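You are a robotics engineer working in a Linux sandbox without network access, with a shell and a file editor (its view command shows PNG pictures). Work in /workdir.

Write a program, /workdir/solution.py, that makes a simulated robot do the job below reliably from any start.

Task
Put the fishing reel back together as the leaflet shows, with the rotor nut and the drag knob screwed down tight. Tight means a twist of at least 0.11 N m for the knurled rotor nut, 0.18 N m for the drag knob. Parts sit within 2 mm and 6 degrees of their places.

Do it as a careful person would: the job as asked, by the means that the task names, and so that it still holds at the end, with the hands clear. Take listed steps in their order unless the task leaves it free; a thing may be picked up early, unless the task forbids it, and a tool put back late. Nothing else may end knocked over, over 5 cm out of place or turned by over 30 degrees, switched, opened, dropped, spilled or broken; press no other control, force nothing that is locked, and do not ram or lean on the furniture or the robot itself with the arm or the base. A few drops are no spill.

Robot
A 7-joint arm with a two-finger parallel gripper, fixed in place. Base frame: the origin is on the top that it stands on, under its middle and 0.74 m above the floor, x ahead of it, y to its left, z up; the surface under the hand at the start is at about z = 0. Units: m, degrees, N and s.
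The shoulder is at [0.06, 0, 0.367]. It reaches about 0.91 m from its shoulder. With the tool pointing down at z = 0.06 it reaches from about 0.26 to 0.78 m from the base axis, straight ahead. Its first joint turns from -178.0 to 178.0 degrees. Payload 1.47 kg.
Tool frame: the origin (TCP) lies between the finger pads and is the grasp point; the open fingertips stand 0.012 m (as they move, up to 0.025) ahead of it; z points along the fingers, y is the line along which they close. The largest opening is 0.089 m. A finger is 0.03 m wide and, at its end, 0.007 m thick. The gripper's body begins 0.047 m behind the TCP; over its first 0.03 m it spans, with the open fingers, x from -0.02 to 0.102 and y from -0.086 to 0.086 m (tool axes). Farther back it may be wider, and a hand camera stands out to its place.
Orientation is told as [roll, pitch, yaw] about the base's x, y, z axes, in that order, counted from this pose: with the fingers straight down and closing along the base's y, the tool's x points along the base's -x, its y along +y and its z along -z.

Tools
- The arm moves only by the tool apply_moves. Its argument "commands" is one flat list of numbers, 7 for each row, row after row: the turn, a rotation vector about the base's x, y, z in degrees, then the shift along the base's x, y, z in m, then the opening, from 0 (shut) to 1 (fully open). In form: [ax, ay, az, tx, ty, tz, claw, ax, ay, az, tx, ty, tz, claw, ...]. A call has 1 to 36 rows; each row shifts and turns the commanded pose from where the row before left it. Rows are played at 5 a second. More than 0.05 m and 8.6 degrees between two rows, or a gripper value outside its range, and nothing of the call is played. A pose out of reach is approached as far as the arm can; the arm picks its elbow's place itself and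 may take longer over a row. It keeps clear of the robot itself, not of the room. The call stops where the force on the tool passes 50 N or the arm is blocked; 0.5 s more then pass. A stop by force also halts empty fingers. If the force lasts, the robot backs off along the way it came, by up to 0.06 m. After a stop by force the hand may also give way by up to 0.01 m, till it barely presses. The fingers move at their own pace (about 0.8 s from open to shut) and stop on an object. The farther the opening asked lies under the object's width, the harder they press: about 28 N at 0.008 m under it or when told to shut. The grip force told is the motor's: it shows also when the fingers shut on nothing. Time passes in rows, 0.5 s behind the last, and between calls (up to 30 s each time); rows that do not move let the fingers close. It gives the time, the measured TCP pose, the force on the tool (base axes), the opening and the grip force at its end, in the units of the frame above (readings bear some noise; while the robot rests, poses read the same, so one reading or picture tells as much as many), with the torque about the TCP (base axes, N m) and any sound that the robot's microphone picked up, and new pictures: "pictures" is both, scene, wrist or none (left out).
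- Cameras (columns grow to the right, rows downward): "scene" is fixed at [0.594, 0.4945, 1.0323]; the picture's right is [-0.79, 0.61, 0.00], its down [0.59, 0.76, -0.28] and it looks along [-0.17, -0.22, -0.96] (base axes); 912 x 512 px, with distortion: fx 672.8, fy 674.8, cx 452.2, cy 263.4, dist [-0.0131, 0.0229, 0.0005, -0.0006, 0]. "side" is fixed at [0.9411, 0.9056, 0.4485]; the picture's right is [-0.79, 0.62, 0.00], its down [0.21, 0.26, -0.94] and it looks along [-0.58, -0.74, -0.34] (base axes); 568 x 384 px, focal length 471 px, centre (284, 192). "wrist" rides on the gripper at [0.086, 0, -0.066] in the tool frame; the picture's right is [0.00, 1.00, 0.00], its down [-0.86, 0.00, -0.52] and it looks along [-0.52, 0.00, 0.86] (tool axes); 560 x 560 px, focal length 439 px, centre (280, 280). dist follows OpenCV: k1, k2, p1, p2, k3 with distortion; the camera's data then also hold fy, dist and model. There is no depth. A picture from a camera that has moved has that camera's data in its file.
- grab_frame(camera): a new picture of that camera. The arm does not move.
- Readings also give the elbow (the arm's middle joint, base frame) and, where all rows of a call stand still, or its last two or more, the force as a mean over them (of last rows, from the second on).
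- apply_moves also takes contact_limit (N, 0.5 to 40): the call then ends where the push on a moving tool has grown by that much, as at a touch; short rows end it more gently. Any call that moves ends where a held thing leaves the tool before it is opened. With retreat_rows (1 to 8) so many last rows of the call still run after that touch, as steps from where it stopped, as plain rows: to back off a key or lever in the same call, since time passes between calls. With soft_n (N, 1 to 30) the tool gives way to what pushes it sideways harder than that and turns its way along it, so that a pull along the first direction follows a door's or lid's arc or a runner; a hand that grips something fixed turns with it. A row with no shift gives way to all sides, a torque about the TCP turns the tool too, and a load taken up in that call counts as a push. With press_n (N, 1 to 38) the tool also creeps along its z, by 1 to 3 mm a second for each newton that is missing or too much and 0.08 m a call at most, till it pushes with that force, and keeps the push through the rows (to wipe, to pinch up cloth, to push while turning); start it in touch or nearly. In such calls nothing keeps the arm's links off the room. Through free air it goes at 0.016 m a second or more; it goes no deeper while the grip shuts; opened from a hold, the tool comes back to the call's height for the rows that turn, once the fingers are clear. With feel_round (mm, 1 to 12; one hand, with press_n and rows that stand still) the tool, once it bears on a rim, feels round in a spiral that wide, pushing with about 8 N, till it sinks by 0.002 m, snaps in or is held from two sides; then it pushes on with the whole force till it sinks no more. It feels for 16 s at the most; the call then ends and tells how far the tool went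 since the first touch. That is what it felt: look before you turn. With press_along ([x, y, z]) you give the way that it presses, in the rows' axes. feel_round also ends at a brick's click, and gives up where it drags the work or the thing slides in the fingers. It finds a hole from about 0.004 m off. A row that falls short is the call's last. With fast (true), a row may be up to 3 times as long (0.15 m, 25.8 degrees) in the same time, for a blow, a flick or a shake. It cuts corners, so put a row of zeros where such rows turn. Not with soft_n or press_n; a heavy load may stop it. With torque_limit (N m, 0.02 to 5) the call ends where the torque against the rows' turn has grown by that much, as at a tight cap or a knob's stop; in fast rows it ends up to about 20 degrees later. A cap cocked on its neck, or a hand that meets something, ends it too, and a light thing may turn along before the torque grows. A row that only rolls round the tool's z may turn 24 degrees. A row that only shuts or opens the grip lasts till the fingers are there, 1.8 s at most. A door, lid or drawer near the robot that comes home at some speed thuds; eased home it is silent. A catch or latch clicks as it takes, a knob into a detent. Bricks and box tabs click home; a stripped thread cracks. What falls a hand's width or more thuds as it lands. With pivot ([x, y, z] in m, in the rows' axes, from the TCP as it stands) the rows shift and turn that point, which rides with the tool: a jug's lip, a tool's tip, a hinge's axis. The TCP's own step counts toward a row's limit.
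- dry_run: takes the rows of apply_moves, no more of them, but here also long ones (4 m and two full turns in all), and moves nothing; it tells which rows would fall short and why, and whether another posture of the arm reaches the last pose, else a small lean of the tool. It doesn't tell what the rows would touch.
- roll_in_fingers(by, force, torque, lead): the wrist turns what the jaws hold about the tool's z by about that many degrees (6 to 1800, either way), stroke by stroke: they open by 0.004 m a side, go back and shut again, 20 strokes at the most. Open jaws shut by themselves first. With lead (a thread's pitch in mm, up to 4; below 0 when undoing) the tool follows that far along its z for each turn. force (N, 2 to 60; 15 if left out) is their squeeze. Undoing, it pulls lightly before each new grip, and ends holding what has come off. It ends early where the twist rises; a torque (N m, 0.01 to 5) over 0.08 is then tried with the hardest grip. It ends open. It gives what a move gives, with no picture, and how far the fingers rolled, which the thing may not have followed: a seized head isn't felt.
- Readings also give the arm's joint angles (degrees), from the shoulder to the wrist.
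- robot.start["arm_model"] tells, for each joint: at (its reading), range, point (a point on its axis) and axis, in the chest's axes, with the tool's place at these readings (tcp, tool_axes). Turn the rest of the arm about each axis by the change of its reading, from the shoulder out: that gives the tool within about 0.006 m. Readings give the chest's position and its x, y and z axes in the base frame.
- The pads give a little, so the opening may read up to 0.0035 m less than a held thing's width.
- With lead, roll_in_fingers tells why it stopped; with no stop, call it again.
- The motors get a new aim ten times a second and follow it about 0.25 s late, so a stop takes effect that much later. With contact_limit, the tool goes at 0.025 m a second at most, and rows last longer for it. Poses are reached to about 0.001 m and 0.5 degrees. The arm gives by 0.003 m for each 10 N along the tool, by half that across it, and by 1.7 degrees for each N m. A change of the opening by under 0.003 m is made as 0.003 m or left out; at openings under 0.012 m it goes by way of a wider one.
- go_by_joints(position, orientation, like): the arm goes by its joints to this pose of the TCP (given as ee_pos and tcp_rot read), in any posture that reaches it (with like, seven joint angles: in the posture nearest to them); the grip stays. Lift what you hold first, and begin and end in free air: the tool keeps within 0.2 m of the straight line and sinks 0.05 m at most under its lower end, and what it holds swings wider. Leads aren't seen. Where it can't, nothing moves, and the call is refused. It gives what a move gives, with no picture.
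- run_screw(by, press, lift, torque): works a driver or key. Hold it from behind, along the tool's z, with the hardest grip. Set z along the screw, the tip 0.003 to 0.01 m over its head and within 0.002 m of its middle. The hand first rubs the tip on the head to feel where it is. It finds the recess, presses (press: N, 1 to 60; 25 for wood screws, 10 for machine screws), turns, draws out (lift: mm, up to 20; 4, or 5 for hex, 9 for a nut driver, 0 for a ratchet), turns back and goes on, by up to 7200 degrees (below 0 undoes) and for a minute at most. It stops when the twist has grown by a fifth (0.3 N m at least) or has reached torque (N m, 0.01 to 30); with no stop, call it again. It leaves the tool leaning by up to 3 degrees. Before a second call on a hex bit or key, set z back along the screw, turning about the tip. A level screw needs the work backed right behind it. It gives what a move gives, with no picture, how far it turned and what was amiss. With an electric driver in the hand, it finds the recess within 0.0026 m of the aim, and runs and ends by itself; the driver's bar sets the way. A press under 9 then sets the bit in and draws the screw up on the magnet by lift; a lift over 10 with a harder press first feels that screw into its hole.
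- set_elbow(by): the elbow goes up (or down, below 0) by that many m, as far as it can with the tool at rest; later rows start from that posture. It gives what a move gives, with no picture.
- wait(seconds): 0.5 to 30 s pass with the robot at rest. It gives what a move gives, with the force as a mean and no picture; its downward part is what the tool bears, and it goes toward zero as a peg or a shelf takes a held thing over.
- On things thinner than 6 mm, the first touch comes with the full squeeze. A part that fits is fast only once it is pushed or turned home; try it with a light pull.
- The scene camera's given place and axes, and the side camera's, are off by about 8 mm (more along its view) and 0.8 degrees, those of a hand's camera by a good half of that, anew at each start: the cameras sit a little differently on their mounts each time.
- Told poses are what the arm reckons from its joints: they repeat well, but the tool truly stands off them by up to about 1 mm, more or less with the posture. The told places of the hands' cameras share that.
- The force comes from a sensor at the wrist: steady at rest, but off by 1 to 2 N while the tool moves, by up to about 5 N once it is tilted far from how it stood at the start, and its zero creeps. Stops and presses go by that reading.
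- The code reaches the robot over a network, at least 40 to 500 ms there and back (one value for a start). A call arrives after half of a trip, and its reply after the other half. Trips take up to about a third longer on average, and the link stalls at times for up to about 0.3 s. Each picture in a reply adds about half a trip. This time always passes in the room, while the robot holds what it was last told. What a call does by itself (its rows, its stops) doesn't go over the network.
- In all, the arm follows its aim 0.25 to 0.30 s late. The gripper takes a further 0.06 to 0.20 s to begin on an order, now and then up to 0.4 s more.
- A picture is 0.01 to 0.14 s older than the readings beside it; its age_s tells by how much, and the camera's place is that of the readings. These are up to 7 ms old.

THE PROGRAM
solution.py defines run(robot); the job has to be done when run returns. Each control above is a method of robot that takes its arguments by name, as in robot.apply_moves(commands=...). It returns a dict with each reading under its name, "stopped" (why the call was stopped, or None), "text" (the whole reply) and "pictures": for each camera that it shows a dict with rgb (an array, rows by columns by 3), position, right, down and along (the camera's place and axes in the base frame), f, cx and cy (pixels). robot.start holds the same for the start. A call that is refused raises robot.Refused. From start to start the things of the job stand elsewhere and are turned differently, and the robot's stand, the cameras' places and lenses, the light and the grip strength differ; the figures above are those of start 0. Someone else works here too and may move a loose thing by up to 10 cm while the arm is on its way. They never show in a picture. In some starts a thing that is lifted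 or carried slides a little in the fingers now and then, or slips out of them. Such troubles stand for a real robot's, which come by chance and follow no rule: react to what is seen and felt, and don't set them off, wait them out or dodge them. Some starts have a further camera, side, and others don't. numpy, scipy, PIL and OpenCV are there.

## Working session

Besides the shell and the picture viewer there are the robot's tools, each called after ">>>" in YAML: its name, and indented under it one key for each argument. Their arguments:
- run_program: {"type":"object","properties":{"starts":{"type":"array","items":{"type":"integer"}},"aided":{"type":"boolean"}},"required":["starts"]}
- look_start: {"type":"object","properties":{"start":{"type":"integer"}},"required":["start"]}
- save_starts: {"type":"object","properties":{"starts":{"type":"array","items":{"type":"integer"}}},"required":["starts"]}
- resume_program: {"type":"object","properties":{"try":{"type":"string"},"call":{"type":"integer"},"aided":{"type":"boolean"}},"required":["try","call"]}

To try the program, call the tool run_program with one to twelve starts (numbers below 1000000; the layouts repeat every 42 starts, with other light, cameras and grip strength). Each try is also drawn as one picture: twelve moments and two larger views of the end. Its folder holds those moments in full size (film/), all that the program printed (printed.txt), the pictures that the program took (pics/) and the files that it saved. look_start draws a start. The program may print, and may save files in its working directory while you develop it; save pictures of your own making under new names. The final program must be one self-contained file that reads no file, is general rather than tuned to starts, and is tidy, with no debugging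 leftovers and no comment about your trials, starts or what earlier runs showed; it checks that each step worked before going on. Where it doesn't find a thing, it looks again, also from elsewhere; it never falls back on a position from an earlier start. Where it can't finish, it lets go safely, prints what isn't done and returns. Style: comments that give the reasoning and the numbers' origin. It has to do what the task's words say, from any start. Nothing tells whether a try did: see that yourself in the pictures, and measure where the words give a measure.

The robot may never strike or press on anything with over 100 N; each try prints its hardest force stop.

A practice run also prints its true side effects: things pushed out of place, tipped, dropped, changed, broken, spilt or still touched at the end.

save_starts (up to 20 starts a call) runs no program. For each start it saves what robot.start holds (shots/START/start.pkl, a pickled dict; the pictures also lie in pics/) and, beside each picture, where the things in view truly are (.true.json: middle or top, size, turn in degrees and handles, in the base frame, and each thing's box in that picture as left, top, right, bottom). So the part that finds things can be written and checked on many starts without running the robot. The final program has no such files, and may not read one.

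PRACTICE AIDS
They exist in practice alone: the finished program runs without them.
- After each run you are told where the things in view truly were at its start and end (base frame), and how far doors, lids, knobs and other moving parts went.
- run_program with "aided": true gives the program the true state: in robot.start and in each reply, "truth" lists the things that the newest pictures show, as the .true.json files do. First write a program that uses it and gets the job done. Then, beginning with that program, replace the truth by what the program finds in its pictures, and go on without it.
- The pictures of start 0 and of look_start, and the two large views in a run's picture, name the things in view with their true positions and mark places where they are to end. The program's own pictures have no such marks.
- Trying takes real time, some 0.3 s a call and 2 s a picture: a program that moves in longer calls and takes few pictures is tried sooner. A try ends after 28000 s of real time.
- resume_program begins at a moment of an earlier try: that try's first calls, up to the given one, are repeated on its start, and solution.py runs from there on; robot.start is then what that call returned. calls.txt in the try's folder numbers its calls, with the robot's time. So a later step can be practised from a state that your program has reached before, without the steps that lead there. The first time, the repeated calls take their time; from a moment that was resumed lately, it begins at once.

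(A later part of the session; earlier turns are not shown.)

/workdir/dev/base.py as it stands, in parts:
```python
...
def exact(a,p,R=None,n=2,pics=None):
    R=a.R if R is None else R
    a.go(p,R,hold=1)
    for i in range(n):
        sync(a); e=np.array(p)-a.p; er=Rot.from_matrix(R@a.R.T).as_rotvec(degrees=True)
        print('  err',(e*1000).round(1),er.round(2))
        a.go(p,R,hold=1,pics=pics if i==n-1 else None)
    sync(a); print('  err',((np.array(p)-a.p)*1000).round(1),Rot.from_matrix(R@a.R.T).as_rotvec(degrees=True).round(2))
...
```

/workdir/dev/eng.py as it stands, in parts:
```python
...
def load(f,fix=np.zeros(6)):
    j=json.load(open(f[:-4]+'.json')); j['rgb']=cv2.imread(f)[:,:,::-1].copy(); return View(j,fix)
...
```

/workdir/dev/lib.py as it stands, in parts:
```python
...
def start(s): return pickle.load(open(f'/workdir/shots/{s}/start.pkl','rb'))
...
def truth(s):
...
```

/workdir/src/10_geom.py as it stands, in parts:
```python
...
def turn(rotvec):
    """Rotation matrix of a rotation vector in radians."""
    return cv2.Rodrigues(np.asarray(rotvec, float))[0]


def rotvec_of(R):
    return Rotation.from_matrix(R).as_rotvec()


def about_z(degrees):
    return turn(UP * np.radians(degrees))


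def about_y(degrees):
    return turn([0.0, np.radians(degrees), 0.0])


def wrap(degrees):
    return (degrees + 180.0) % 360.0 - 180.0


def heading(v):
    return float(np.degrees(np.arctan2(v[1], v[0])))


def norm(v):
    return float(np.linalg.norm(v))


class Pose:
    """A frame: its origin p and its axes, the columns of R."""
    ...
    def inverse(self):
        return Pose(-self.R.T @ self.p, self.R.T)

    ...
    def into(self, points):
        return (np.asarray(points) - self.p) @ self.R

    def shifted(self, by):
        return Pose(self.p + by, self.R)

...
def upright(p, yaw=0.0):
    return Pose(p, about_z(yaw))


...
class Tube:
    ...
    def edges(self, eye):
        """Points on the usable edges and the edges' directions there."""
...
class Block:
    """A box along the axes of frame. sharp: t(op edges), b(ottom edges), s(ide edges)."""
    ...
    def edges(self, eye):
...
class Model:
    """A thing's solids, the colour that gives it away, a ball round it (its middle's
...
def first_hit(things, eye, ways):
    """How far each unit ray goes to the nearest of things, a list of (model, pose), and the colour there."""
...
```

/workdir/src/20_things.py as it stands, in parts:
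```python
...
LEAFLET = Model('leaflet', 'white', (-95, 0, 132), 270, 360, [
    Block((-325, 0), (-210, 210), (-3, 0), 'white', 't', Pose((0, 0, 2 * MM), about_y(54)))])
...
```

```bash
cd /workdir; cat > src/30_vision.py <<'E'


# ------------------------------------------------------------------ pictures

# Each colour as (middle, spread) of a pixel's lightness, redness and blueness: logarithms
# against the bench's own green, which takes out the light and the camera's colour cast.
COLOURS = {
    'green': ((-0.15, 0.00, 0.00), (0.45, 0.035, 0.05)),
    'white': ((0.35, 0.16, 0.11), (0.30, 0.04, 0.05)),
    'steel': ((-0.25, 0.20, 0.10), (0.28, 0.05, 0.06)),
    'plate': ((-0.62, 0.12, 0.18), (0.22, 0.04, 0.05)),
    'black': ((-1.30, 0.13, 0.14), (0.25, 0.05, 0.07)),
    'blue': ((-0.85, -0.07, 0.45), (0.45, 0.07, 0.13)),
    'gold': ((-0.60, 0.36, -0.66), (0.55, 0.10, 0.17)),
    'wood': ((-0.50, 0.43, -0.20), (0.35, 0.06, 0.07)),
    'red': ((-0.42, 0.85, 0.02), (0.35, 0.13, 0.08))}


class View:
    """A picture with its camera. mount corrects the camera's told place; screens
    are things known to stand in front of the lens, such as the fingers."""

    def __init__(self, picture, mount=Pose(), screens=()):
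        self.f = np.array([picture['f'], picture.get('fy', picture['f'])], float)
        self.c = np.array([picture['cx'], picture['cy']], float) - 0.5
        rgb = np.ascontiguousarray(picture['rgb'])
        if picture.get('dist') is not None:
            K = np.array([[self.f[0], 0, self.c[0]], [0, self.f[1], self.c[1]], [0, 0, 1]])
            rgb = cv2.undistort(rgb, K, np.array(picture['dist'], float))
        self.logs = np.log(rgb.astype(np.float32) + 10)
        self.size = np.array(rgb.shape[1::-1])
        axes = np.array([picture['right'], picture['down'], picture['along']]).T
        self.told = Pose(picture['position'], Rotation.from_matrix(axes).as_matrix())
        self.camera = self.told @ mount
        self.screens = list(screens)
        self.tones, self.tints = None, {}

    def project(self, points):
        local = self.camera.into(points)
        return local[..., :2] / np.maximum(local[..., 2:], 1e-3) * self.f + self.c

    def rays(self, pixels):
        ways = np.c_[(pixels - self.c) / self.f, np.ones(len(pixels))] @ self.camera.R.T
        return ways / np.linalg.norm(ways, axis=1)[:, None]

    def on_level(self, pixel, z):
        """Where a pixel's ray comes down to height z."""
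        way = self.rays(pixel[None])[0]
        return self.camera.p + way * (z - self.camera.p[2]) / min(way[2], -1e-3)

    def inside(self, pixels, border=0):
        return ((pixels >= border) & (pixels <= self.size - 1 - border)).all(-1)

    def tint(self, colour, pixels):
        """How well these pixels fit a colour, from 0 to 1."""
        if self.tones is None:
            logs = cv2.GaussianBlur(self.logs, (0, 0), 0.7)
            r, g, b = logs[::4, ::4].reshape(-1, 3).T
            bench = (g - r > 0.08) & (g > b) & (g > 4)
            logs -= np.median([r[bench], g[bench], b[bench]], axis=1) if bench.sum() > 100 else (4.8, 5.0, 4.85)
            self.tones = np.dstack([logs.mean(2), logs[..., 0] - logs[..., 1], logs[..., 2] - logs[..., 1]])
        if colour not in self.tints:
            middle, spread = np.float32(COLOURS[colour])
            self.tints[colour] = 1 / (1 + (((self.tones - middle) / spread) ** 2).sum(2) ** 2 / 36)
        return read(self.tints[colour], pixels)


def read(image, pixels):
    return cv2.remap(image, np.float32(pixels), None, cv2.INTER_LINEAR)


def square_grid(reach, count):
    steps = np.linspace(-reach, reach, count)
    return np.stack(np.meshgrid(steps, steps), -1).reshape(-1, 2)


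# ------------------------------------------------------------------ finding things by colour

def match(view, model, pose, around, reach=0.0):
    """Slide a model up to reach from pose, keeping its height, to where the picture shows its
    colours best, and those of the things around it outside its outline. Gives (score, pose)."""
    eye, middle = view.camera.p, pose.out(model.middle)
    depth = view.camera.into(middle)[2]
    if depth < 0.03:
        return 0.0, pose
    centre, scale, count = view.project(middle), view.f[0] / depth, 36
    pixels = centre + square_grid(1.3 * (model.radius + 3 * MM) * scale, count)
    ways = view.rays(pixels)
    own, colour = first_hit([(model, pose)], eye, ways)
    other, other_colour = first_hit(around + [(BENCH, Pose())], eye, ways)
    outline = np.isfinite(own).reshape(count, count)
    rim = ndimage.binary_dilation(outline, iterations=4) & ~ndimage.binary_dilation(outline)
    free = np.isinf(first_hit(view.screens, eye, ways)[0]) & view.inside(pixels)
    body, rim = free & (own < other), free & rim.ravel()
    if body.sum() < 0.25 * outline.sum() or body.sum() < 8:
        return 0.0, pose
    shifts = square_grid(reach * scale, 11 if reach else 1)
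    total, weights = np.zeros(len(shifts)), 0.0
    for part, colours in ((body, colour), (rim, other_colour)):
        for name in set(colours[part]) - {''}:
            group = pixels[part & (colours == name)]
            total += len(group) ** 0.7 * np.log(view.tint(name, group + shifts[:, None]).mean(1) + 0.03)
            weights += len(group) ** 0.7
    best = np.argmax(total - 1e-3 * np.linalg.norm(shifts, axis=1))
    return float(np.exp(total[best] / weights)), pose.shifted(view.on_level(centre + shifts[best], middle[2]) - middle)


def best_match(view, model, pose, around, reach, swing=None):
    """match over all headings, or over those within swing degrees of the pose's; coarse, then fine."""
    swing = model.period / 2 if swing is None else swing
    for step, span in ((15, swing), (4, min(swing, 12)), (1.5, min(swing, 3))):
        middle = pose.out(model.middle)
        turned = [upright(middle, by) @ Pose(pose.p - middle, pose.R)
                  for by in step * np.arange(-(span // step), span // step + 1)]
        score, pose = max((match(view, model, p, around, reach) for p in turned), key=lambda m: m[0])
        reach /= 2.5
        if score < 0.2:
            break
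    return score, pose


def search(view, model, centre, reach, around, z=0.0, most=5):
    """Likely poses of a thing that stands at height z within reach of centre: (score, pose), best first.
    Patches of its own colour and about its size, on a map of that level, are tried."""
    size = min(model.radius, 0.04)
    count = 2 * int(reach / (size / 4)) + 1
    spots = np.c_[centre[:2] + square_grid(reach, count), np.full(count ** 2, z + model.middle[2])]
    pixels = view.project(spots).reshape(count, count, 2)
    own = view.tint(model.colour, pixels)
    patch = cv2.GaussianBlur(own, (0, 0), 2) - cv2.GaussianBlur(own, (0, 0), 6)
    if z == 0:
        patch *= np.minimum(1, 3 * cv2.GaussianBlur(view.tint('green', pixels), (0, 0), 6) + 0.1)
    peaks = np.flatnonzero((patch == ndimage.maximum_filter(patch, 7)) & (patch > 0.02))
    peaks = peaks[np.argsort(-patch.ravel()[peaks])[:most]]
    found = [best_match(view, model, Pose(spots[i] - model.middle), around, 0.5 * model.radius) for i in peaks]
    return sorted(found, key=lambda m: -m[0])
E
cat >> dev/lib.py <<'E'
def draw(im,v,m,p,col=(255,0,255),z=1,o=(0,0)):
    for s in m.solids:
        import copy
        s=copy.copy(s)
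        if isinstance(s,Rod): P=np.linspace(s.a,s.a+s.span,5)
        else: s.sharp='tbh' if getattr(s,'bore',1) else 'tb'; P=s.edges(p.into(v.camera.p))[0]
        for u in (v.project(p.out(P))-o)*z:
            if np.abs(u).max()<5000: cv2.circle(im,tuple((u*16).astype(int)),8,col,-1,cv2.LINE_AA,4)
def bgr(v,g=1.0): return np.ascontiguousarray((255*(np.clip(np.exp(v.logs)-10,0,255)/255)**g).astype(np.uint8)[:,:,::-1])
E
cat > dev/t1.py <<'E'
exec(open('/workdir/dev/lib.py').read())
R={}
for s in range(60):
    t0=time.time(); v=View(start(s)['pictures']['scene']); T=truth(s)
    f=search(v,REEL,np.array([0.4,0,0]),0.7,[],most=8); reel=f[0][1]; R[s]=reel
    o=f'{s} reel {f[0][0]:.2f} nxt {max([a for a,p in f if norm(p.p-reel.p)>0.06]+[0]):.2f}'
    if LEAFLET in T: l=reel.inverse()@T[LEAFLET]; o+=f' r={norm(reel.p[:2]-[.06,0]):.2f} leaf {l.p[0]:.2f} {l.p[1]:.2f} {l.yaw:.0f} |'
    for m in (ROTOR,NUT,GEAR,SPOOL,KNOB,REST):
        f=search(v,m,reel.p,0.5,[(REEL,reel)])
        good=[a for a,p in f if norm(p.p-T[m].p)<0.035]; bad=[a for a,p in f if norm(p.p-T[m].p)>=0.035]
        o+=f' {m.name[-4:]} {max(good+[0]):.2f}/{max(bad+[0]):.2f}'+('!' if max(good+[0])<=max(bad+[0]) else '')
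    print(o,f'{time.time()-t0:.1f}s',flush=True)
pickle.dump({s:(p.p,p.yaw) for s,p in R.items()},open('dev/reels.pkl','wb'))
E
python3 dev/t1.py
```

```text
0 reel 0.88 nxt 0.51 r=0.48 leaf -0.15 -0.09 -4 | otor 0.95/0.70  nut 0.79/0.55 gear 0.96/0.74 pool 0.82/0.43 knob 0.92/0.71 rest 0.82/0.35 2.1s
1 reel 0.85 nxt 0.50 otor 0.95/0.49  nut 0.75/0.53 gear 0.92/0.71 pool 0.86/0.40 knob 0.93/0.74 rest 0.78/0.37 2.1s
2 reel 0.83 nxt 0.49 r=0.48 leaf -0.22 0.03 11 | otor 0.90/0.68  nut 0.39/0.45! gear 0.88/0.70 pool 0.87/0.38 knob 0.93/0.81 rest 0.72/0.24 2.1s
3 reel 0.90 nxt 0.54 r=0.47 leaf -0.18 -0.09 -2 | otor 0.98/0.40  nut 0.75/0.54 gear 0.85/0.75 pool 0.84/0.44 knob 0.89/0.73 rest 0.81/0.29 2.2s
4 reel 0.87 nxt 0.55 r=0.45 leaf -0.16 -0.01 10 | otor 0.96/0.71  nut 0.75/0.55 gear 0.95/0.74 pool 0.86/0.43 knob 0.94/0.60 rest 0.80/0.37 2.2s
5 reel 0.88 nxt 0.44 r=0.51 leaf -0.18 -0.00 3 | otor 0.95/0.75  nut 0.74/0.57 gear 0.94/0.75 pool 0.81/0.42 knob 0.88/0.72 rest 0.80/0.66 2.1s
6 reel 0.90 nxt 0.44 r=0.42 leaf -0.19 0.09 12 | otor 0.98/0.69  nut 0.80/0.55 gear 0.95/0.74 pool 0.85/0.43 knob 0.95/0.70 rest 0.82/0.17 2.0s
7 reel 0.89 nxt 0.48 otor 0.93/0.73  nut 0.65/0.52 gear 0.93/0.73 pool 0.84/0.43 knob 0.87/0.73 rest 0.79/0.22 2.0s
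8 reel 0.90 nxt 0.41 r=0.43 leaf -0.18 -0.07 5 | otor 0.95/0.65  nut 0.75/0.55 gear 0.94/0.73 pool 0.75/0.43 knob 0.90/0.75 rest 0.80/0.54 2.0s
9 reel 0.79 nxt 0.45 otor 0.90/0.66  nut 0.72/0.45 gear 0.00/0.71! pool 0.62/0.36 knob 0.91/0.78 rest 0.57/0.45 2.0s
10 reel 0.84 nxt 0.46 r=0.55 leaf -0.14 0.03 -4 | otor 0.95/0.68  nut 0.72/0.54 gear 0.89/0.73 pool 0.79/0.41 knob 0.86/0.59 rest 0.80/0.47 2.0s
11 reel 0.93 nxt 0.52 r=0.46 leaf -0.16 -0.03 -7 | otor 0.93/0.39  nut 0.75/0.53 gear 0.95/0.76 pool 0.90/0.43 knob 0.84/0.74 rest 0.78/0.49 2.0s
12 reel 0.91 nxt 0.44 r=0.45 leaf -0.22 0.07 -0 | otor 0.94/0.32  nut 0.73/0.54 gear 0.93/0.73 pool 0.83/0.45 knob 0.83/0.71 rest 0.79/0.55 2.1s
13 reel 0.87 nxt 0.41 r=0.52 leaf -0.23 0.08 -1 | otor 0.82/0.59  nut 0.78/0.56 gear 0.91/0.74 pool 0.80/0.43 knob 0.90/0.64 rest 0.77/0.34 2.1s
14 reel 0.83 nxt 0.45 r=0.49 leaf -0.16 0.00 -17 | otor 0.93/0.66  nut 0.77/0.54 gear 0.94/0.74 pool 0.79/0.42 knob 0.91/0.65 rest 0.80/0.38 2.2s
15 reel 0.87 nxt 0.53 r=0.51 leaf -0.16 0.06 5 | otor 0.96/0.69  nut 0.81/0.56 gear 0.95/0.74 pool 0.82/0.46 knob 0.92/0.72 rest 0.82/0.38 2.1s
16 reel 0.91 nxt 0.38 r=0.42 leaf -0.18 -0.09 13 | otor 0.95/0.65  nut 0.76/0.57 gear 0.93/0.73 pool 0.82/0.40 knob 0.93/0.74 rest 0.79/0.31 2.1s
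17 reel 0.89 nxt 0.57 r=0.44 leaf -0.20 -0.07 15 | otor 0.94/0.64  nut 0.69/0.50 gear 0.93/0.74 pool 0.90/0.39 knob 0.90/0.69 rest 0.78/0.40 2.1s
18 reel 0.79 nxt 0.52 r=0.40 leaf -0.13 -0.12 3 | otor 0.98/0.73  nut 0.80/0.56 gear 0.95/0.73 pool 0.82/0.44 knob 0.92/0.71 rest 0.82/0.58 2.1s
19 reel 0.88 nxt 0.29 r=0.48 leaf -0.20 0.08 12 | otor 0.96/0.66  nut 0.69/0.54 gear 0.92/0.75 pool 0.88/0.42 knob 0.90/0.80 rest 0.79/0.54 2.1s
20 reel 0.94 nxt 0.46 r=0.47 leaf -0.16 0.08 4 | otor 0.95/0.42  nut 0.69/0.51 gear 0.92/0.72 pool 0.90/0.41 knob 0.92/0.74 rest 0.76/0.36 2.1s
21 reel 0.88 nxt 0.38 otor 0.98/0.70  nut 0.80/0.55 gear 0.93/0.72 pool 0.81/0.38 knob 0.90/0.71 rest 0.59/0.39 2.1s
22 reel 0.93 nxt 0.39 otor 0.95/0.70  nut 0.74/0.55 gear 0.86/0.70 pool 0.76/0.42 knob 0.93/0.64 rest 0.79/0.35 2.0s
23 reel 0.93 nxt 0.43 otor 0.95/0.72  nut 0.66/0.53 gear 0.91/0.73 pool 0.82/0.38 knob 0.91/0.70 rest 0.00/0.23! 2.1s
24 reel 0.91 nxt 0.50 otor 0.92/0.69  nut 0.71/0.54 gear 0.93/0.72 pool 0.83/0.40 knob 0.88/0.73 rest 0.78/0.23 1.9s
25 reel 0.92 nxt 0.49 r=0.48 leaf -0.23 0.10 3 | otor 0.96/0.71  nut 0.71/0.50 gear 0.94/0.68 pool 0.94/0.38 knob 0.92/0.71 rest 0.79/0.45 2.0s
26 reel 0.90 nxt 0.54 r=0.45 leaf -0.21 -0.13 4 | otor 0.98/0.67  nut 0.77/0.55 gear 0.93/0.65 pool 0.89/0.42 knob 0.91/0.77 rest 0.79/0.18 2.0s
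27 reel 0.53 nxt 0.43 r=0.20 leaf -0.57 -0.03 -67 | otor 0.85/0.50  nut 0.66/0.45 gear 0.89/0.72 pool 0.87/0.34 knob 0.83/0.60 rest 0.00/0.34! 2.0s
28 reel 0.89 nxt 0.31 r=0.42 leaf -0.19 0.04 11 | otor 0.93/0.74  nut 0.66/0.52 gear 0.91/0.72 pool 0.80/0.40 knob 0.85/0.71 rest 0.75/0.28 2.0s
29 reel 0.71 nxt 0.50 r=0.38 leaf -0.15 -0.06 -12 | otor 0.97/0.55  nut 0.72/0.55 gear 0.94/0.72 pool 0.50/0.44 knob 0.92/0.65 rest 0.80/0.29 2.0s
30 reel 0.89 nxt 0.49 r=0.55 leaf -0.21 0.00 0 | otor 0.93/0.72  nut 0.72/0.55 gear 0.90/0.74 pool 0.80/0.38 knob 0.89/0.77 rest 0.76/0.36 2.2s
31 reel 0.86 nxt 0.42 otor 0.96/0.43  nut 0.73/0.54 gear 0.92/0.72 pool 0.92/0.37 knob 0.93/0.69 rest 0.78/0.40 2.1s
32 reel 0.91 nxt 0.44 otor 0.95/0.66  nut 0.64/0.55 gear 0.90/0.73 pool 0.81/0.40 knob 0.82/0.65 rest 0.76/0.27 2.1s
33 reel 0.90 nxt 0.48 otor 0.97/0.44  nut 0.76/0.53 gear 0.93/0.75 pool 0.84/0.43 knob 0.95/0.76 rest 0.76/0.31 2.1s
34 reel 0.90 nxt 0.52 r=0.40 leaf -0.22 0.14 11 | otor 0.94/0.49  nut 0.77/0.54 gear 0.94/0.75 pool 0.89/0.46 knob 0.92/0.78 rest 0.80/0.40 2.1s
35 reel 0.90 nxt 0.45 r=0.48 leaf -0.25 -0.05 2 | otor 0.96/0.74  nut 0.73/0.52 gear 0.94/0.63 pool 0.90/0.42 knob 0.92/0.68 rest 0.80/0.58 2.0s
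36 reel 0.89 nxt 0.52 r=0.46 leaf -0.22 0.09 -8 | otor 0.96/0.70  nut 0.65/0.53 gear 0.88/0.73 pool 0.77/0.42 knob 0.88/0.71 rest 0.76/0.28 2.0s
37 reel 0.91 nxt 0.42 r=0.45 leaf -0.19 -0.01 -11 | otor 0.94/0.41  nut 0.63/0.50 gear 0.92/0.74 pool 0.89/0.39 knob 0.93/0.83 rest 0.75/0.30 2.1s
38 reel 0.89 nxt 0.42 otor 0.95/0.35  nut 0.75/0.56 gear 0.93/0.73 pool 0.64/0.43 knob 0.89/0.71 rest 0.00/0.81! 2.1s
39 reel 0.92 nxt 0.50 r=0.46 leaf -0.23 0.09 1 | otor 0.96/0.75  nut 0.60/0.52 gear 0.93/0.74 pool 0.88/0.40 knob 0.89/0.80 rest 0.76/0.36 2.1s
40 reel 0.94 nxt 0.56 r=0.42 leaf -0.24 -0.10 1 | otor 0.93/0.74  nut 0.74/0.50 gear 0.89/0.71 pool 0.88/0.40 knob 0.92/0.74 rest 0.75/0.28 2.1s
41 reel 0.90 nxt 0.43 otor 0.93/0.69  nut 0.72/0.52 gear 0.92/0.73 pool 0.79/0.38 knob 0.91/0.81 rest 0.76/0.38 2.1s
42 reel 0.89 nxt 0.46 r=0.46 leaf -0.17 -0.12 -6 | otor 0.97/0.75  nut 0.72/0.56 gear 0.96/0.74 pool 0.87/0.43 knob 0.91/0.59 rest 0.80/0.23 2.1s
43 reel 0.88 nxt 0.53 otor 0.93/0.72  nut 0.67/0.52 gear 0.93/0.73 pool 0.91/0.40 knob 0.92/0.70 rest 0.76/0.19 2.0s
44 reel 0.91 nxt 0.46 r=0.45 leaf -0.22 0.01 9 | otor 0.95/0.45  nut 0.74/0.53 gear 0.93/0.69 pool 0.88/0.41 knob 0.94/0.76 rest 0.79/0.42 2.0s
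45 reel 0.92 nxt 0.41 r=0.46 leaf -0.19 -0.11 -1 | otor 0.99/0.75  nut 0.80/0.56 gear 0.95/0.66 pool 0.86/0.43 knob 0.92/0.73 rest 0.82/0.30 2.2s
46 reel 0.89 nxt 0.57 r=0.46 leaf -0.17 0.00 10 | otor 0.95/0.69  nut 0.73/0.52 gear 0.93/0.74 pool 0.89/0.42 knob 0.94/0.68 rest 0.77/0.20 2.0s
47 reel 0.86 nxt 0.54 r=0.53 leaf -0.16 -0.03 6 | otor 0.91/0.47  nut 0.66/0.54 gear 0.79/0.74 pool 0.83/0.41 knob 0.88/0.76 rest 0.76/0.37 2.2s
48 reel 0.89 nxt 0.50 r=0.41 leaf -0.23 0.09 11 | otor 0.67/0.73!  nut 0.68/0.53 gear 0.90/0.65 pool 0.85/0.36 knob 0.87/0.75 rest 0.76/0.43 2.1s
49 reel 0.92 nxt 0.47 otor 0.96/0.77  nut 0.79/0.55 gear 0.90/0.72 pool 0.84/0.46 knob 0.91/0.66 rest 0.79/0.22 2.0s
50 reel 0.92 nxt 0.38 r=0.43 leaf -0.20 -0.08 5 | otor 0.92/0.32  nut 0.60/0.52 gear 0.91/0.72 pool 0.85/0.40 knob 0.87/0.75 rest 0.76/0.53 1.9s
51 reel 0.67 nxt 0.51 otor 0.89/0.70  nut 0.69/0.52 gear 0.92/0.72 pool 0.82/0.44 knob 0.86/0.85 rest 0.76/0.43 2.1s
52 reel 0.86 nxt 0.40 r=0.55 leaf -0.15 0.03 -2 | otor 0.97/0.74  nut 0.82/0.55 gear 0.82/0.74 pool 0.81/0.44 knob 0.95/0.71 rest 0.83/0.59 2.2s
53 reel 0.87 nxt 0.42 r=0.47 leaf -0.15 -0.04 -8 | otor 0.94/0.71  nut 0.78/0.55 gear 0.96/0.69 pool 0.86/0.43 knob 0.88/0.61 rest 0.81/0.50 2.1s
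54 reel 0.88 nxt 0.51 r=0.45 leaf -0.21 0.09 -4 | otor 0.97/0.66  nut 0.73/0.51 gear 0.93/0.76 pool 0.90/0.42 knob 0.91/0.76 rest 0.78/0.19 2.0s
55 reel 0.92 nxt 0.54 r=0.50 leaf -0.22 0.11 -3 | otor 0.95/0.72  nut 0.76/0.55 gear 0.95/0.75 pool 0.82/0.42 knob 0.89/0.66 rest 0.77/0.37 1.9s
56 reel 0.85 nxt 0.49 r=0.49 leaf -0.15 -0.01 -13 | otor 0.96/0.76  nut 0.79/0.58 gear 0.96/0.73 pool 0.83/0.43 knob 0.91/0.75 rest 0.81/0.41 2.1s
57 reel 0.88 nxt 0.49 r=0.49 leaf -0.16 0.04 6 | otor 0.96/0.75  nut 0.77/0.55 gear 0.95/0.74 pool 0.84/0.44 knob 0.90/0.66 rest 0.80/0.39 2.1s
58 reel 0.91 nxt 0.57 r=0.45 leaf -0.18 -0.08 18 | otor 0.94/0.70  nut 0.75/0.56 gear 0.96/0.73 pool 0.83/0.39 knob 0.91/0.69 rest 0.79/0.21 2.0s
59 reel 0.91 nxt 0.42 r=0.42 leaf -0.18 -0.10 16 | otor 0.88/0.65  nut 0.67/0.52 gear 0.93/0.74 pool 0.84/0.41 knob 0.91/0.69 rest 0.79/0.44 2.1s
```

```bash
cd /workdir
python3 - <<'E'
s=open('src/30_vision.py').read()
s=s.replace("        self.logs = np.log(rgb.astype(np.float32) + 10)\n","        self.rgb = np.float32(rgb)\n")
s=s.replace("logs = cv2.GaussianBlur(self.logs, (0, 0), 0.7)","logs = np.log(cv2.GaussianBlur(self.rgb, (0, 0), 0.7) + 10)")
open('src/30_vision.py','w').write(s)
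s=open('dev/lib.py').read()
s=s.replace("np.clip(np.exp(v.logs)-10,0,255)","v.rgb")
open('dev/lib.py','w').write(s)
E
cat > src/35_edges.py <<'E'


# ------------------------------------------------------------------ measuring things by their edges

def outline(view, model, pose, around):
    """The model's edge points that the camera should see: places, pixels and the edges' normals there."""
    eye = view.camera.p
    points, ways = map(np.vstack, zip(*(solid.edges(pose.into(eye)) for solid in model.solids)))
    points, ways = pose.out(points), ways @ pose.R.T
    far = np.linalg.norm(points - eye, axis=1)
    sights = (points - eye) / far[:, None]
    pixels = view.project(points)
    seen = view.inside(pixels, 6) & (first_hit([(model, pose)] + around + view.screens, eye, sights)[0] > far - MM)
    points, pixels = points[seen], pixels[seen]
    along = view.project(points + 0.1 * MM * ways[seen]) - pixels
    return points, pixels, along[:, ::-1] * (1, -1) / (np.linalg.norm(along, axis=1)[:, None] + 1e-9)


def contrast(view, pixels, normals, offsets):
    """Change of colour over one pixel across the edges, at these offsets (half a pixel apart) from them.
    It is taken against the local brightness, so that dark things count too; grain alone gives about 1."""
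    offsets = np.r_[offsets[0] - 0.5, offsets, offsets[-1] + 0.5]
    across = pixels[:, None] + offsets[:, None] * normals[:, None]
    along = (normals[:, ::-1] * (1, -1))[:, None]
    profile = sum(cv2.remap(view.rgb, np.float32(across + k * along), None, cv2.INTER_CUBIC,
                            borderMode=cv2.BORDER_REPLICATE) for k in (-2, -1, 0, 1, 2)) / 5
    change = np.linalg.norm(profile[:, 2:] - profile[:, :-2], axis=2)
    return change / (1.5 + 0.02 * profile.mean((1, 2))[:, None])


def snap(view, model, pose, around, reach, turns=(0,)):
    """Shift a pose by up to reach pixels, and turn it, to where its whole outline lies on edges."""
    middle = pose.out(model.middle)
    shifts, offsets = square_grid(reach, 2 * reach + 1), np.arange(-1.5 * reach, 1.5 * reach + 0.1, 0.5)
    best = (0.0, pose)
    for by in turns:
        turned = upright(middle, by) @ Pose(pose.p - middle, pose.R)
        _, pixels, normals = outline(view, model, turned, around)
        if len(pixels) < 8:
            continue
        strength = np.tanh(ndimage.maximum_filter1d(contrast(view, pixels, normals, offsets), 3) / 6)
        column = np.rint(2 * (normals @ shifts.T - offsets[0])).astype(int)
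        score = np.take_along_axis(strength, column, 1).mean(0) - 0.002 * np.linalg.norm(shifts, axis=1)
        if score.max() > best[0]:
            moved = view.on_level(view.project(middle) + shifts[score.argmax()], middle[2])
            best = (score.max(), turned.shifted(moved - middle))
    return best[1]


def edge_pairs(view, model, pose, around, reach):
    """Pair the model's edge points (own frame) with the picture's edges within reach pixels; with normals and weights."""
    points, pixels, normals = outline(view, model, pose, around)
    if not len(points):
        return points, pixels, normals, np.zeros(0)
    offsets = np.arange(-reach - 0.5, reach + 0.6, 0.5)
    strength = contrast(view, pixels, normals, offsets)
    before, here, after = strength[:, :-2], strength[:, 1:-1], strength[:, 2:]
    peaks = here * ((here >= before) & (here > after))
    pick = np.arange(len(points)), np.argmax(np.sqrt(peaks) * np.exp(-(offsets[1:-1] / reach) ** 2), axis=1)
    between = np.clip(0.5 * (before - after)[pick] / ((before - 2 * here + after)[pick] - 1e-6), -1, 1)
    found = pixels + (offsets[1:-1][pick[1]] + 0.5 * between)[:, None] * normals
    return pose.into(points), found, normals, np.clip((peaks[pick] - 1.2) / 3, 0, 1)


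def fit(views, model, pose, around, play, axes=np.eye(3), starts=None, mount=None):
    """Least-squares fit of a pose to the edges in some views. play says how far it may be off along
    and about axes (mm, degrees); starts are the poses that each view by itself suggests. With mount,
    the hand camera's seat is fitted as well. Gives the pose, the share of edges met, and the mount."""
    units = np.repeat([MM, np.radians(1)], 3)
    spread = np.r_[units * play, units * np.repeat([5, 0.6], 3) * (mount is not None)] + 1e-9
    so_far, starts, misses = np.zeros(12), starts or [pose] * len(views), np.zeros(0)
    for reach in (5, 3, 2, 1.5):
        pairs = [edge_pairs(view, model, start, around, reach) for view, start in zip(views, starts)]
        weights = np.concatenate([pair[3] for pair in pairs])
        if len(weights) < 8:
            return pose, 0.0, mount
        for tolerance in (4 * reach, reach / 2, reach / 4, reach / 4):
            middle, rows, misses = pose.out(model.middle), [], []
            for view, (own, found, normals, _) in zip(views, pairs):
                points = pose.out(own)
                local = view.camera.into(points)
                slope = normals * view.f / local[:, 2:]
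                slope = np.c_[slope, -(slope * local[:, :2]).sum(1) / local[:, 2]]
                outer = slope @ view.camera.R.T
                rows.append(np.c_[outer @ axes, np.cross(points - middle, outer) @ axes, -slope, np.cross(slope, local)])
                misses.append(((found - view.project(points)) * normals).sum(1))
            rows, misses = np.vstack(rows) * spread, np.concatenate(misses)
            trust = weights / (1 + (misses / tolerance) ** 2)
            step = np.linalg.solve(rows.T * trust @ rows + np.eye(12), rows.T @ (trust * misses) - so_far)
            so_far += step
            step = step * spread
            pose = Pose(middle + axes @ step[:3], turn(axes @ step[3:6])) @ Pose(pose.p - middle, pose.R)
            if mount is not None:
                mount = mount @ Pose(step[6:9], turn(step[9:]))
                for view in views:
                    view.camera = view.told @ mount
        starts = [pose] * len(views)
    return pose, float(np.mean((np.abs(misses) < 1) & (weights > 0.3))), mount
E
cat > src/40_arm.py <<'E'


# ------------------------------------------------------------------ the arm and its hand

FULL = 0.0889                               # widest opening
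DOWN = np.diag([-1.0, 1.0, -1.0])           # the tool's axes when it reads [0, 0, 0]
LENS = np.array([0.086, 0.0, -0.066])       # the hand camera's place and line of sight in the tool's frame
SIGHT = np.array([-0.517, 0.0, 0.856])


class Trouble(Exception):
    """A step didn't work out; the job looks again and may try once more."""


def tool_at(p, yaw, lean=0.0):
    """The tool, pointing down. The camera looks toward the heading yaw, the fingers close
    across it, and lean tips them about their closing line toward the camera's side."""
    return Pose(p, about_z(yaw) @ about_y(lean) @ DOWN)


def yaw_of(tool):
    return heading(tool.R[:, 1]) - 90.0


def fingertip(opening):
    """How far the fingertips stand ahead of the TCP: they swing on 55 mm links, 12 mm ahead when open."""
    across = 0.035465 - (FULL - opening) / 2
    return np.sqrt(0.055 ** 2 - across ** 2) - 0.03004


def hand_balls(opening):
    """The hand as balls in the tool's frame: (centres, radii). The fingertips' corners are exact."""
    half, tip = opening / 2 / MM, fingertip(opening) / MM
    finger = [(x, half + y, tip, 0) for x in (-15.5, -8, 0, 8, 15.5) for y in (0, 7)]
    finger += [(x, half + 3.5, tip - z, 3.5) for x in (-12, -6, 0, 6, 12) for z in (4, 11, 18, 26, 35)]
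    finger += [(x, half + 10, tip - z, 4) for x in (-5, 5) for z in (15, 23, 31, 39)]
    finger += [(0, half + y, tip - z, 10) for y, z in ((8, 46), (20, 58), (32, 74), (32, 88))]
    finger += [(0, 24, -75, 28), (0, 15, -105, 36), (0, 15, -135, 38), (0, 50, -165, 18)]
    balls = np.array(finger + [(x, -y, z, r) for x, y, z, r in finger]
                     + [(0, 0, -170, 45), (0, 0, -205, 48), (90, 0, -75, 21), (72, 0, -92, 15), (54, 0, -108, 15)])
    return balls[:, :3] * MM, balls[:, 3] * MM


def finger_screen(opening):
    """The fingers as the hand camera sees them, a little too big."""
    half, tip = opening / 2 / MM, fingertip(opening) / MM
    return Model('fingers', 'black', (0, 0, -20), 110, 0, [
        Block(x, (side * (half + y0), side * (half + y1)), (tip - z0, tip - z1), 'black') for side in (-1, 1)
        for x, y0, y1, z0, z1 in (((-16.5, 16.5), -0.5, 9, 42, -1), ((-11, 11), 7, 16, 45, 8), ((-10, 10), 0, 45, 80, 38))])


class Arm:
    """Moves and readings. Rows are steps from the last commanded pose, so that pose (aim) is
    kept here; stepping from the measured one would add the joints' scatter each time."""

    def __init__(self, robot):
        self.robot, self.reading = robot, robot.start
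        self.aim, self.opening = self.pose, FULL
        chain, chest = robot.start['arm_model'], np.array(robot.start['chest position'])
        self.zero, self.limits = np.array(chain['at']), np.array(chain['range'])
        self.points, self.axes = np.array(chain['point']) + chest, np.array(chain['axis'])
        self.axes /= np.linalg.norm(self.axes, axis=1)[:, None]
        self.tool = Pose(chain['tcp'] + chest, Rotation.from_matrix(np.array(chain['tool_axes']).T).as_matrix())
        self.foot = self.points[0] * (1, 1, 0)

    @property
    def pose(self):
        R = Rotation.from_euler('xyz', self.reading['tcp_rot'], degrees=True).as_matrix()
        return Pose(self.reading['ee_pos'], R @ DOWN)

    @property
    def width(self):
        return self.reading['gripper_width']

    def easy_yaw(self, p):
        """The yaw at which the last joint stands in the middle of its range."""
        return heading(p - self.foot) + 180.0

    def twist(self, tool):
        return wrap(yaw_of(tool) - self.easy_yaw(tool.p))

    def chain(self, joints):
        """The tool's pose, and a point on and the direction of each joint's axis."""
        link, points, axes = Pose(), [], []
        for point, axis, by in zip(self.points, self.axes, np.radians(joints - self.zero)):
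            points.append(link.out(point))
            axes.append(link.R @ axis)
            R = turn(axis * by)
            link = link @ Pose(point - R @ point, R)
        return link @ self.tool, np.array(points), np.array(axes)

    def posture(self, tool, near=None):
        """Joint angles for a pose with the elbow up, or None. It keeps off the joints' ends and, by
        about 6 mm, off the full stretch, which the elbow joint reaches at 157 degrees."""
        joints = np.array([heading(tool.p - self.foot), 0, 0, 70, 0, 70, -self.twist(tool)] if near is None else near)
        free = np.array([1, 1, 0, 1, 1, 1, 1])
        for _ in range(25):
            now, points, axes = self.chain(joints)
            miss = np.r_[tool.p - now.p, 0.3 * rotvec_of(tool.R @ now.R.T)]
            if norm(miss) < 0.3 * MM:
                inside = (joints > self.limits[:, 0] + 4).all() and (joints < self.limits[:, 1] - 4).all()
                return joints if inside and joints[3] < 142 else None
            slope = np.vstack([np.cross(axes, now.p - points).T, 0.3 * axes.T]) * free
            step = np.degrees(slope.T @ np.linalg.solve(slope @ slope.T + 1e-4 * np.eye(6), miss))
            joints = joints + step * min(1.0, 25 / np.abs(step).max())
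        return None

    def link_balls(self, joints):
        """The forearm and the wrist as balls."""
        points = self.chain(joints)[1]
        return np.vstack([np.linspace(points[3], points[4], 7), points[6]]), np.array([0.075] * 6 + [0.06] * 2)

    def line(self, start, goal, step, turn_step=8.0):
        """Poses on the straight way to goal. The yaw goes the way round that the last joint allows."""
        twist, twisting = self.twist(start), self.twist(goal) - self.twist(start)
        lean, end_lean = (rotvec_of(about_z(-yaw_of(t)) @ t.R @ DOWN) for t in (start, goal))
        count = max(1, int(np.ceil(norm(goal.p - start.p) / step)))
        while True:
            poses = []
            for part in np.arange(count + 1) / count:
                p = start.p + part * (goal.p - start.p)
                yaw = self.easy_yaw(p) + twist + part * twisting
                poses.append(Pose(p, about_z(yaw) @ turn(lean + part * (end_lean - lean)) @ DOWN))
            most = max(np.degrees(norm(rotvec_of(b.R @ a.R.T))) for a, b in zip(poses, poses[1:]))
            if most <= turn_step:
                return poses[1:]
            count = max(count + 1, int(count * most / turn_step))

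    def play(self, poses, pictures=None, **options):
        """Go through these poses, one to a row. Gives why the arm stopped early, or None."""
        for first in range(0, len(poses), 36):
            path = [self.aim] + poses[first:first + 36]
            rows = [[*np.degrees(rotvec_of(b.R @ a.R.T)), *(b.p - a.p), self.opening / FULL] for a, b in zip(path, path[1:])]
            if pictures and first + 36 >= len(poses):
                options['pictures'] = pictures
            self.reading = self.robot.apply_moves(commands=[float(x) for row in rows for x in row], **options)
            now, stopped = self.pose, self.reading['stopped']
            self.aim = self.reached(path, now) if stopped else path[-1]
            if norm(now.p - self.aim.p) > 3 * MM or norm(rotvec_of(now.R @ self.aim.R.T)) > 0.04:
                self.aim = now
                return stopped or 'the arm fell short'
            if stopped:
                return stopped
        return None

    @staticmethod
    def reached(path, now):
        """The point of a path where a stopped call has left the commanded pose: the one nearest to the tool."""
        def step(a, b):
            return np.r_[b.p - a.p, 0.1 * rotvec_of(b.R @ a.R.T)]

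        spots = []
        for a, b in zip(path, path[1:]):
            way = step(a, b)
            way *= np.clip(step(a, now) @ way / (way @ way + 1e-12), 0, 1)
            spots.append(Pose(a.p + way[:3], turn(10 * way[3:]) @ a.R))
        return min(spots, key=lambda spot: norm(step(spot, now)))

    def move(self, goal, step=0.03, **options):
        return self.play(self.line(self.aim, goal, step), **options)

    def set_jaws(self, opening):
        self.opening = float(np.clip(opening, 0.0, FULL))
        return self.play([self.aim] * 2)

    def swing(self, goal):
        """Go to a pose by the joints, into the posture with the elbow up."""
        angles = Rotation.from_matrix(goal.R @ DOWN).as_euler('xyz', degrees=True)
        self.reading = self.robot.go_by_joints(position=goal.p.tolist(), orientation=angles.tolist(),
                                               like=self.posture(goal).tolist())
        self.aim = goal if norm(self.pose.p - goal.p) < 3 * MM else self.pose
E
cat > dev/t2.py <<'E'
exec(open('/workdir/dev/lib.py').read())
R=pickle.load(open('dev/reels.pkl','rb'))
class Rb: pass
for s in range(60):
    rb=Rb(); rb.start=start(s); a=Arm(rb); v=View(rb.start['pictures']['scene']); T=truth(s)
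    aim=v.on_level(v.c,0); reel=upright(*R[s]); az=heading(aim-a.foot)
    home=tool_at(a.foot+about_z(az)@[0.36,0,0.42],az+180,35); q=a.posture(home); q0=a.zero
    leaf=T.get(LEAFLET, reel@Pose((-0.17,0,0)))
    m=[];dev=[];zz=[];g=[]
    for u in np.linspace(0,1,30):
        j=q0+u*(q-q0); t,P,A=a.chain(j); c,r=hand_balls(FULL); c=t.out(c); c2,r2=a.link_balls(j); c=np.vstack([c,c2]); r=np.r_[r,r2]
        m.append((leaf.into(c)[:,0]-r).min()); dev.append(norm(t.p-(a.pose.p+u*(home.p-a.pose.p)))); zz.append((c[:,2]-r).min())
    print(s,'aim-reel',round(norm(aim-reel.p),2),'daz',round(wrap(az-heading(reel.p-a.foot))),'z',round(a.pose.p[2],2),q0.round().astype(int),'wall %.2f min %.2f dev %.2f zmin %.2f'%(m[0],min(m),max(dev),min(zz)))
E
python3 dev/t2.py | head -44
```

```text
Traceback (most recent call last):
  File "/workdir/dev/t2.py", line 11, in <module>
    j=q0+u*(q-q0); t,P,A=a.chain(j); c,r=hand_balls(FULL); c=t.out(c); c2,r2=a.link_balls(j); c=np.vstack([c,c2]); r=np.r_[r,r2]
            ~^~~
TypeError: unsupported operand type(s) for -: 'NoneType' and 'float'
```

```bash
cd /workdir; cat > /tmp/a.py <<'E'
exec(open('/workdir/dev/lib.py').read())
class Rb: pass
rb=Rb(); rb.start=start(0); a=Arm(rb)
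print(a.limits.T, a.foot)
for r,z,l in ((.36,.42,0),(.36,.42,20),(.36,.42,35),(.45,.42,35),(.5,.03,0),(.7,.03,0),(.71,.03,0),(.8,.03,30),(.22,.03,0),(.17,.03,-20),(.17,.14,-20)):
    t=tool_at(a.foot+[r,0,z],180,l); t0=time.time(); print(r,z,l,t.R[:,2],a.posture(t),round(time.time()-t0,4))
E
python3 /tmp/a.py
```

```text
[[-175. -116. -175.   -3. -175.  -95. -175.]
 [ 175.  118.  175.  181.  175.  178.  175.]] [0.06 0.   0.  ]
0.36 0.42 0 [ 0.  0. -1.] [ -0.0016 -23.1767   0.     124.333   -0.0073  78.846   -0.0085] 0.0016
0.36 0.42 20 [ 0.342  -0.     -0.9397] None 0.001
0.36 0.42 35 [ 0.5736 -0.     -0.8192] None 0.0024
0.45 0.42 35 [ 0.5736 -0.     -0.8192] None 0.0011
0.5 0.03 0 [ 0.  0. -1.] [ -0.0003  38.2304   0.     119.5554  -0.0161  22.2131   0.0002] 0.0015
0.7 0.03 0 [ 0.  0. -1.] [ 0.0044 73.1802  0.     50.378  -0.0071 56.4399 -0.0055] 0.002
0.71 0.03 0 [ 0.  0. -1.] [ 0.0047 77.7253  0.     41.7749 -0.0066 60.4875 -0.0058] 0.0017
0.8 0.03 30 [ 0.5   -0.    -0.866] [ 0.0045 80.266   0.     49.4276 -0.0055 20.3081 -0.006 ] 0.0018
0.22 0.03 0 [ 0.  0. -1.] None 0.002
0.17 0.03 -20 [-0.342   0.     -0.9397] None 0.0016
0.17 0.14 -20 [-0.342   0.     -0.9397] None 0.0015
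```

```bash
cd /workdir; sed -i 's/joints\[3\] < 142/joints[3] > 37/; s/elbow joint reaches at 157 degrees/elbow joint reaches at 23 degrees/; s/0, 0, 70, 0, 70, -self.twist/0, 0, 110, 0, 50, -self.twist/; s/self.foot), 0, 0, 110/self.foot), 20, 0, 110/' src/40_arm.py; python3 /tmp/a.py | tail -11; python3 dev/t2.py | head -42
```

```text
0.36 0.42 0 [ 0.  0. -1.] [ -0.0016 -23.1757   0.     124.3304  -0.0073  78.8477  -0.0085] 0.0015
0.36 0.42 20 [ 0.342  -0.     -0.9397] [ -0.0048 -39.7531   0.     142.5135  -0.004   57.2396  -0.0117] 0.0011
0.36 0.42 35 [ 0.5736 -0.     -0.8192] [ -0.0069 -51.0596   0.     156.0291   0.0012  40.0265  -0.0163] 0.001
0.45 0.42 35 [ 0.5736 -0.     -0.8192] [ -0.003  -29.4022   0.     143.5707  -0.0027  30.8342  -0.0113] 0.001
0.5 0.03 0 [ 0.  0. -1.] [ -0.0003  38.2497   0.     119.5345  -0.0162  22.2165   0.0003] 0.0008
0.7 0.03 0 [ 0.  0. -1.] [ 0.0044 73.1981  0.     50.3441 -0.0071 56.459  -0.0055] 0.0012
0.71 0.03 0 [ 0.  0. -1.] [ 0.0047 77.8024  0.     41.6305 -0.0066 60.5608 -0.0058] 0.0012
0.8 0.03 30 [ 0.5   -0.    -0.866] [ 0.0045 80.2558  0.     49.4472 -0.0055 20.2974 -0.006 ] 0.0011
0.22 0.03 0 [ 0.  0. -1.] [  0.0026  18.5706   0.     174.0621   0.0262 -12.6336  -0.0375] 0.0011
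0.17 0.03 -20 [-0.342   0.     -0.9397] [ -0.0215  15.6225   0.     168.38    -0.0569  15.9997   0.0224] 0.0012
0.17 0.14 -20 [-0.342   0.     -0.9397] [ -0.0091 -19.9046   0.     171.0228  -0.0156  48.8848  -0.0073] 0.001
0 aim-reel 0.12 daz 14 z 0.35 [-98 -50  65 123  45  85 131] wall -0.20 min -0.20 dev 0.06 zmin 0.34
1 aim-reel 0.06 daz 7 z 0.39 [  83  -45  -55  124  -35   86 -139] wall -0.07 min -0.08 dev 0.04 zmin 0.38
2 aim-reel 0.06 daz 3 z 0.41 [  83  -43  -55  119  -34   89 -143] wall 0.05 min 0.05 dev 0.05 zmin 0.40
3 aim-reel 0.09 daz 10 z 0.36 [-106  -46   65  123   41   83  124] wall -0.16 min -0.16 dev 0.05 zmin 0.34
4 aim-reel 0.05 daz 5 z 0.32 [-54 -13  30 131   7  61 151] wall -0.11 min -0.11 dev 0.02 zmin 0.30
5 aim-reel 0.1 daz -9 z 0.35 [  64  -19    5  133    2   66 -112] wall -0.06 min -0.10 dev 0.00 zmin 0.34
6 aim-reel 0.1 daz 10 z 0.35 [  68  -37  -39  138  -23   73 -139] wall 0.09 min 0.09 dev 0.02 zmin 0.34
7 aim-reel 0.13 daz 9 z 0.39 [-95 -47  62 119  40  89 135] wall 0.26 min 0.08 dev 0.06 zmin 0.38
8 aim-reel 0.09 daz 11 z 0.31 [  83   62 -112  127   55   89  131] wall 0.26 min -0.01 dev 0.21 zmin 0.13
9 aim-reel 0.05 daz 0 z 0.41 [  37   -4    6  107    0   77 -137] wall 0.05 min 0.00 dev 0.02 zmin 0.40
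10 aim-reel 0.18 daz -7 z 0.41 [107  13  11  88  -2  80 -62] wall -0.22 min -0.22 dev 0.05 zmin 0.40
11 aim-reel 0.08 daz -10 z 0.4 [  81  -43  -63  116  -38   88 -153] wall 0.18 min -0.06 dev 0.06 zmin 0.39
12 aim-reel 0.12 daz 15 z 0.34 [-56 -14   6 130   2  65 128] wall -0.09 min -0.09 dev 0.04 zmin 0.33
13 aim-reel 0.08 daz -1 z 0.34 [  58    3    7  112    0   65 -114] wall -0.08 min -0.08 dev 0.03 zmin 0.32
14 aim-reel 0.11 daz -12 z 0.36 [  21   -2    6  113    0   69 -153] wall -0.00 min -0.00 dev 0.02 zmin 0.35
15 aim-reel 0.05 daz 2 z 0.4 [-71   4  -1 101   0  75 108] wall 0.02 min 0.02 dev 0.02 zmin 0.39
16 aim-reel 0.1 daz 6 z 0.4 [-42  -8   6 113   1  74 145] wall -0.21 min -0.21 dev 0.05 zmin 0.39
17 aim-reel 0.07 daz 9 z 0.37 [  78  -53  -52  133  -39   87 -137] wall 0.06 min 0.06 dev 0.04 zmin 0.35
18 aim-reel 0.09 daz -2 z 0.33 [  89  -42  -66  127  -39   77 -139] wall -0.13 min -0.15 dev 0.05 zmin 0.32
19 aim-reel 0.07 daz -1 z 0.41 [-37  -4   2 108   0  76 145] wall -0.10 min -0.19 dev 0.02 zmin 0.40
20 aim-reel 0.14 daz -10 z 0.4 [  69  -36  -35  130  -20   81 -137] wall -0.20 min -0.20 dev 0.04 zmin 0.39
21 aim-reel 0.07 daz 0 z 0.32 [  24    3   12  115   -1   62 -144] wall 0.02 min -0.10 dev 0.04 zmin 0.31
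22 aim-reel 0.03 daz 1 z 0.34 [ 85   9   5 103  -1  68 -89] wall 0.20 min 0.11 dev 0.05 zmin 0.33
23 aim-reel 0.12 daz -14 z 0.35 [-102  -50   66  124   45   85  127] wall -0.23 min -0.27 dev 0.06 zmin 0.33
24 aim-reel 0.19 daz 25 z 0.35 [  59  -32  -25  140  -14   70 -138] wall 0.02 min 0.02 dev 0.01 zmin 0.34
25 aim-reel 0.08 daz -10 z 0.32 [ 100  -31  -68  128  -31   68 -133] wall -0.10 min -0.13 dev 0.04 zmin 0.31
26 aim-reel 0.09 daz 3 z 0.41 [  32   -3    6  107    0   76 -142] wall 0.09 min 0.09 dev 0.01 zmin 0.40
27 aim-reel 0.48 daz -99 z 0.36 [-46 -19  20 129   7  69 151] wall -0.00 min -0.13 dev 0.01 zmin 0.35
28 aim-reel 0.05 daz 6 z 0.39 [  72  -60  -47  133  -40   95 -140] wall -0.09 min -0.09 dev 0.05 zmin 0.38
29 aim-reel 0.18 daz 16 z 0.39 [  46  -13  -10  121   -2   72 -143] wall 0.05 min 0.00 dev 0.01 zmin 0.37
30 aim-reel 0.13 daz -12 z 0.38 [107  10  11  97  -2  74 -62] wall -0.21 min -0.21 dev 0.06 zmin 0.37
31 aim-reel 0.12 daz -3 z 0.4 [  82  -44  -58  120  -36   88 -145] wall 0.12 min -0.07 dev 0.05 zmin 0.39
32 aim-reel 0.06 daz 7 z 0.35 [  90  -35  -68  120  -33   76 -145] wall 0.07 min 0.04 dev 0.04 zmin 0.34
33 aim-reel 0.06 daz -6 z 0.39 [  68   -4    6  111    0   73 -105] wall -0.04 min -0.12 dev 0.01 zmin 0.38
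34 aim-reel 0.09 daz 13 z 0.36 [  80  -44  -63  124  -39   82 -149] wall -0.12 min -0.12 dev 0.06 zmin 0.35
35 aim-reel 0.01 daz 0 z 0.4 [-90 -50  47 129  35  90 125] wall -0.15 min -0.15 dev 0.04 zmin 0.38
36 aim-reel 0.13 daz 14 z 0.34 [-54 -18   5 132   2  65 130] wall -0.12 min -0.12 dev 0.04 zmin 0.33
37 aim-reel 0.15 daz -12 z 0.4 [  48  -21    8  125    3   75 -125] wall -0.06 min -0.06 dev 0.02 zmin 0.38
38 aim-reel 0.06 daz 5 z 0.39 [  25    1    6  106    0   73 -149] wall 0.04 min -0.04 dev 0.02 zmin 0.37
39 aim-reel 0.12 daz -12 z 0.34 [  70   54 -103  110   52   89  136] wall -0.20 min -0.20 dev 0.16 zmin 0.18
40 aim-reel 0.14 daz 6 z 0.33 [  76  -49  -63  132  -43   80 -146] wall -0.07 min -0.07 dev 0.05 zmin 0.31
41 aim-reel 0.04 daz -5 z 0.37 [-22  -5 -12 116  -1  69 146] wall 0.00 min -0.09 dev 0.02 zmin 0.35
```

```bash
cd /workdir; python3 - <<'E'
s=open('src/40_arm.py').read()
i=s.index('    def swing(')
s=s[:i]+'''    def swing(self, goal):
        """Go to a pose by the joints, into the posture with the elbow up. An elbow that stands
        far out to the side comes up in stages, else the hand would dip on the way."""
        start, end, origin = np.array(self.reading['joint angles']), self.posture(goal), self.pose.p
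        count = 1 + int(abs(start[2]) // 40)
        for stage in range(1, count + 1):
            like = start + (end - start) * stage / count
            via = goal
            if stage < count:
                via = tool_at(origin + (goal.p - origin) * stage / count, yaw_of(self.chain(like)[0]))
            angles = Rotation.from_matrix(via.R @ DOWN).as_euler('xyz', degrees=True)
            try:
                self.reading = self.robot.go_by_joints(position=via.p.tolist(), orientation=angles.tolist(),
                                                       like=like.tolist())
            except self.robot.Refused:
                continue
        self.aim = goal if norm(self.pose.p - goal.p) < 3 * MM else self.pose
'''
open('src/40_arm.py','w').write(s)
E
cat > dev/e2.py <<'E'

def run(robot):
    arm=Arm(robot); scene=View(robot.start['pictures']['scene'])
    aim=scene.on_level(scene.c,0); az=heading(aim-arm.foot)
    arm.swing(tool_at(arm.foot+about_z(az)@[0.45,0,0.40],az+180,30))
    def look(p='wrist'):
        arm.play([arm.aim],pictures=p); print(arm.reading['time_s'],np.round(arm.reading['joint angles']),((arm.pose.p-arm.aim.p)*1000).round(1))
        return View(arm.reading['pictures']['wrist'],Pose(),[(finger_screen(arm.width),arm.pose)])
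    v=look('both'); f=search(v,REEL,aim,0.35,[],most=8); print([(round(a,2),p.p.round(3),round(p.yaw)) for a,p in f[:3]]); reel=f[0][1]
    e=arm.easy_yaw(reel.p)
    for tw in (0,-120,120):
        t=tool_at((0,0,0),e+tw); t=t.shifted(reel.out((-0.02,0,0.07))-t.out(LENS+0.28*SIGHT))
        print(arm.move(t,0.04)); look()
    for tw in (90,0,-90):
        print(arm.move(tool_at(reel.p+UP*0.2,e+tw),0.04)); look()
E
cat > dev/mk.sh <<'E'
cd /workdir; cat src/*.py $@ > solution.py; python3 -m pyflakes solution.py 2>/dev/null; python3 -c "import ast;ast.parse(open('solution.py').read())"; wc -l solution.py
E
sh dev/mk.sh dev/e2.py
```

```text
726 solution.py
```

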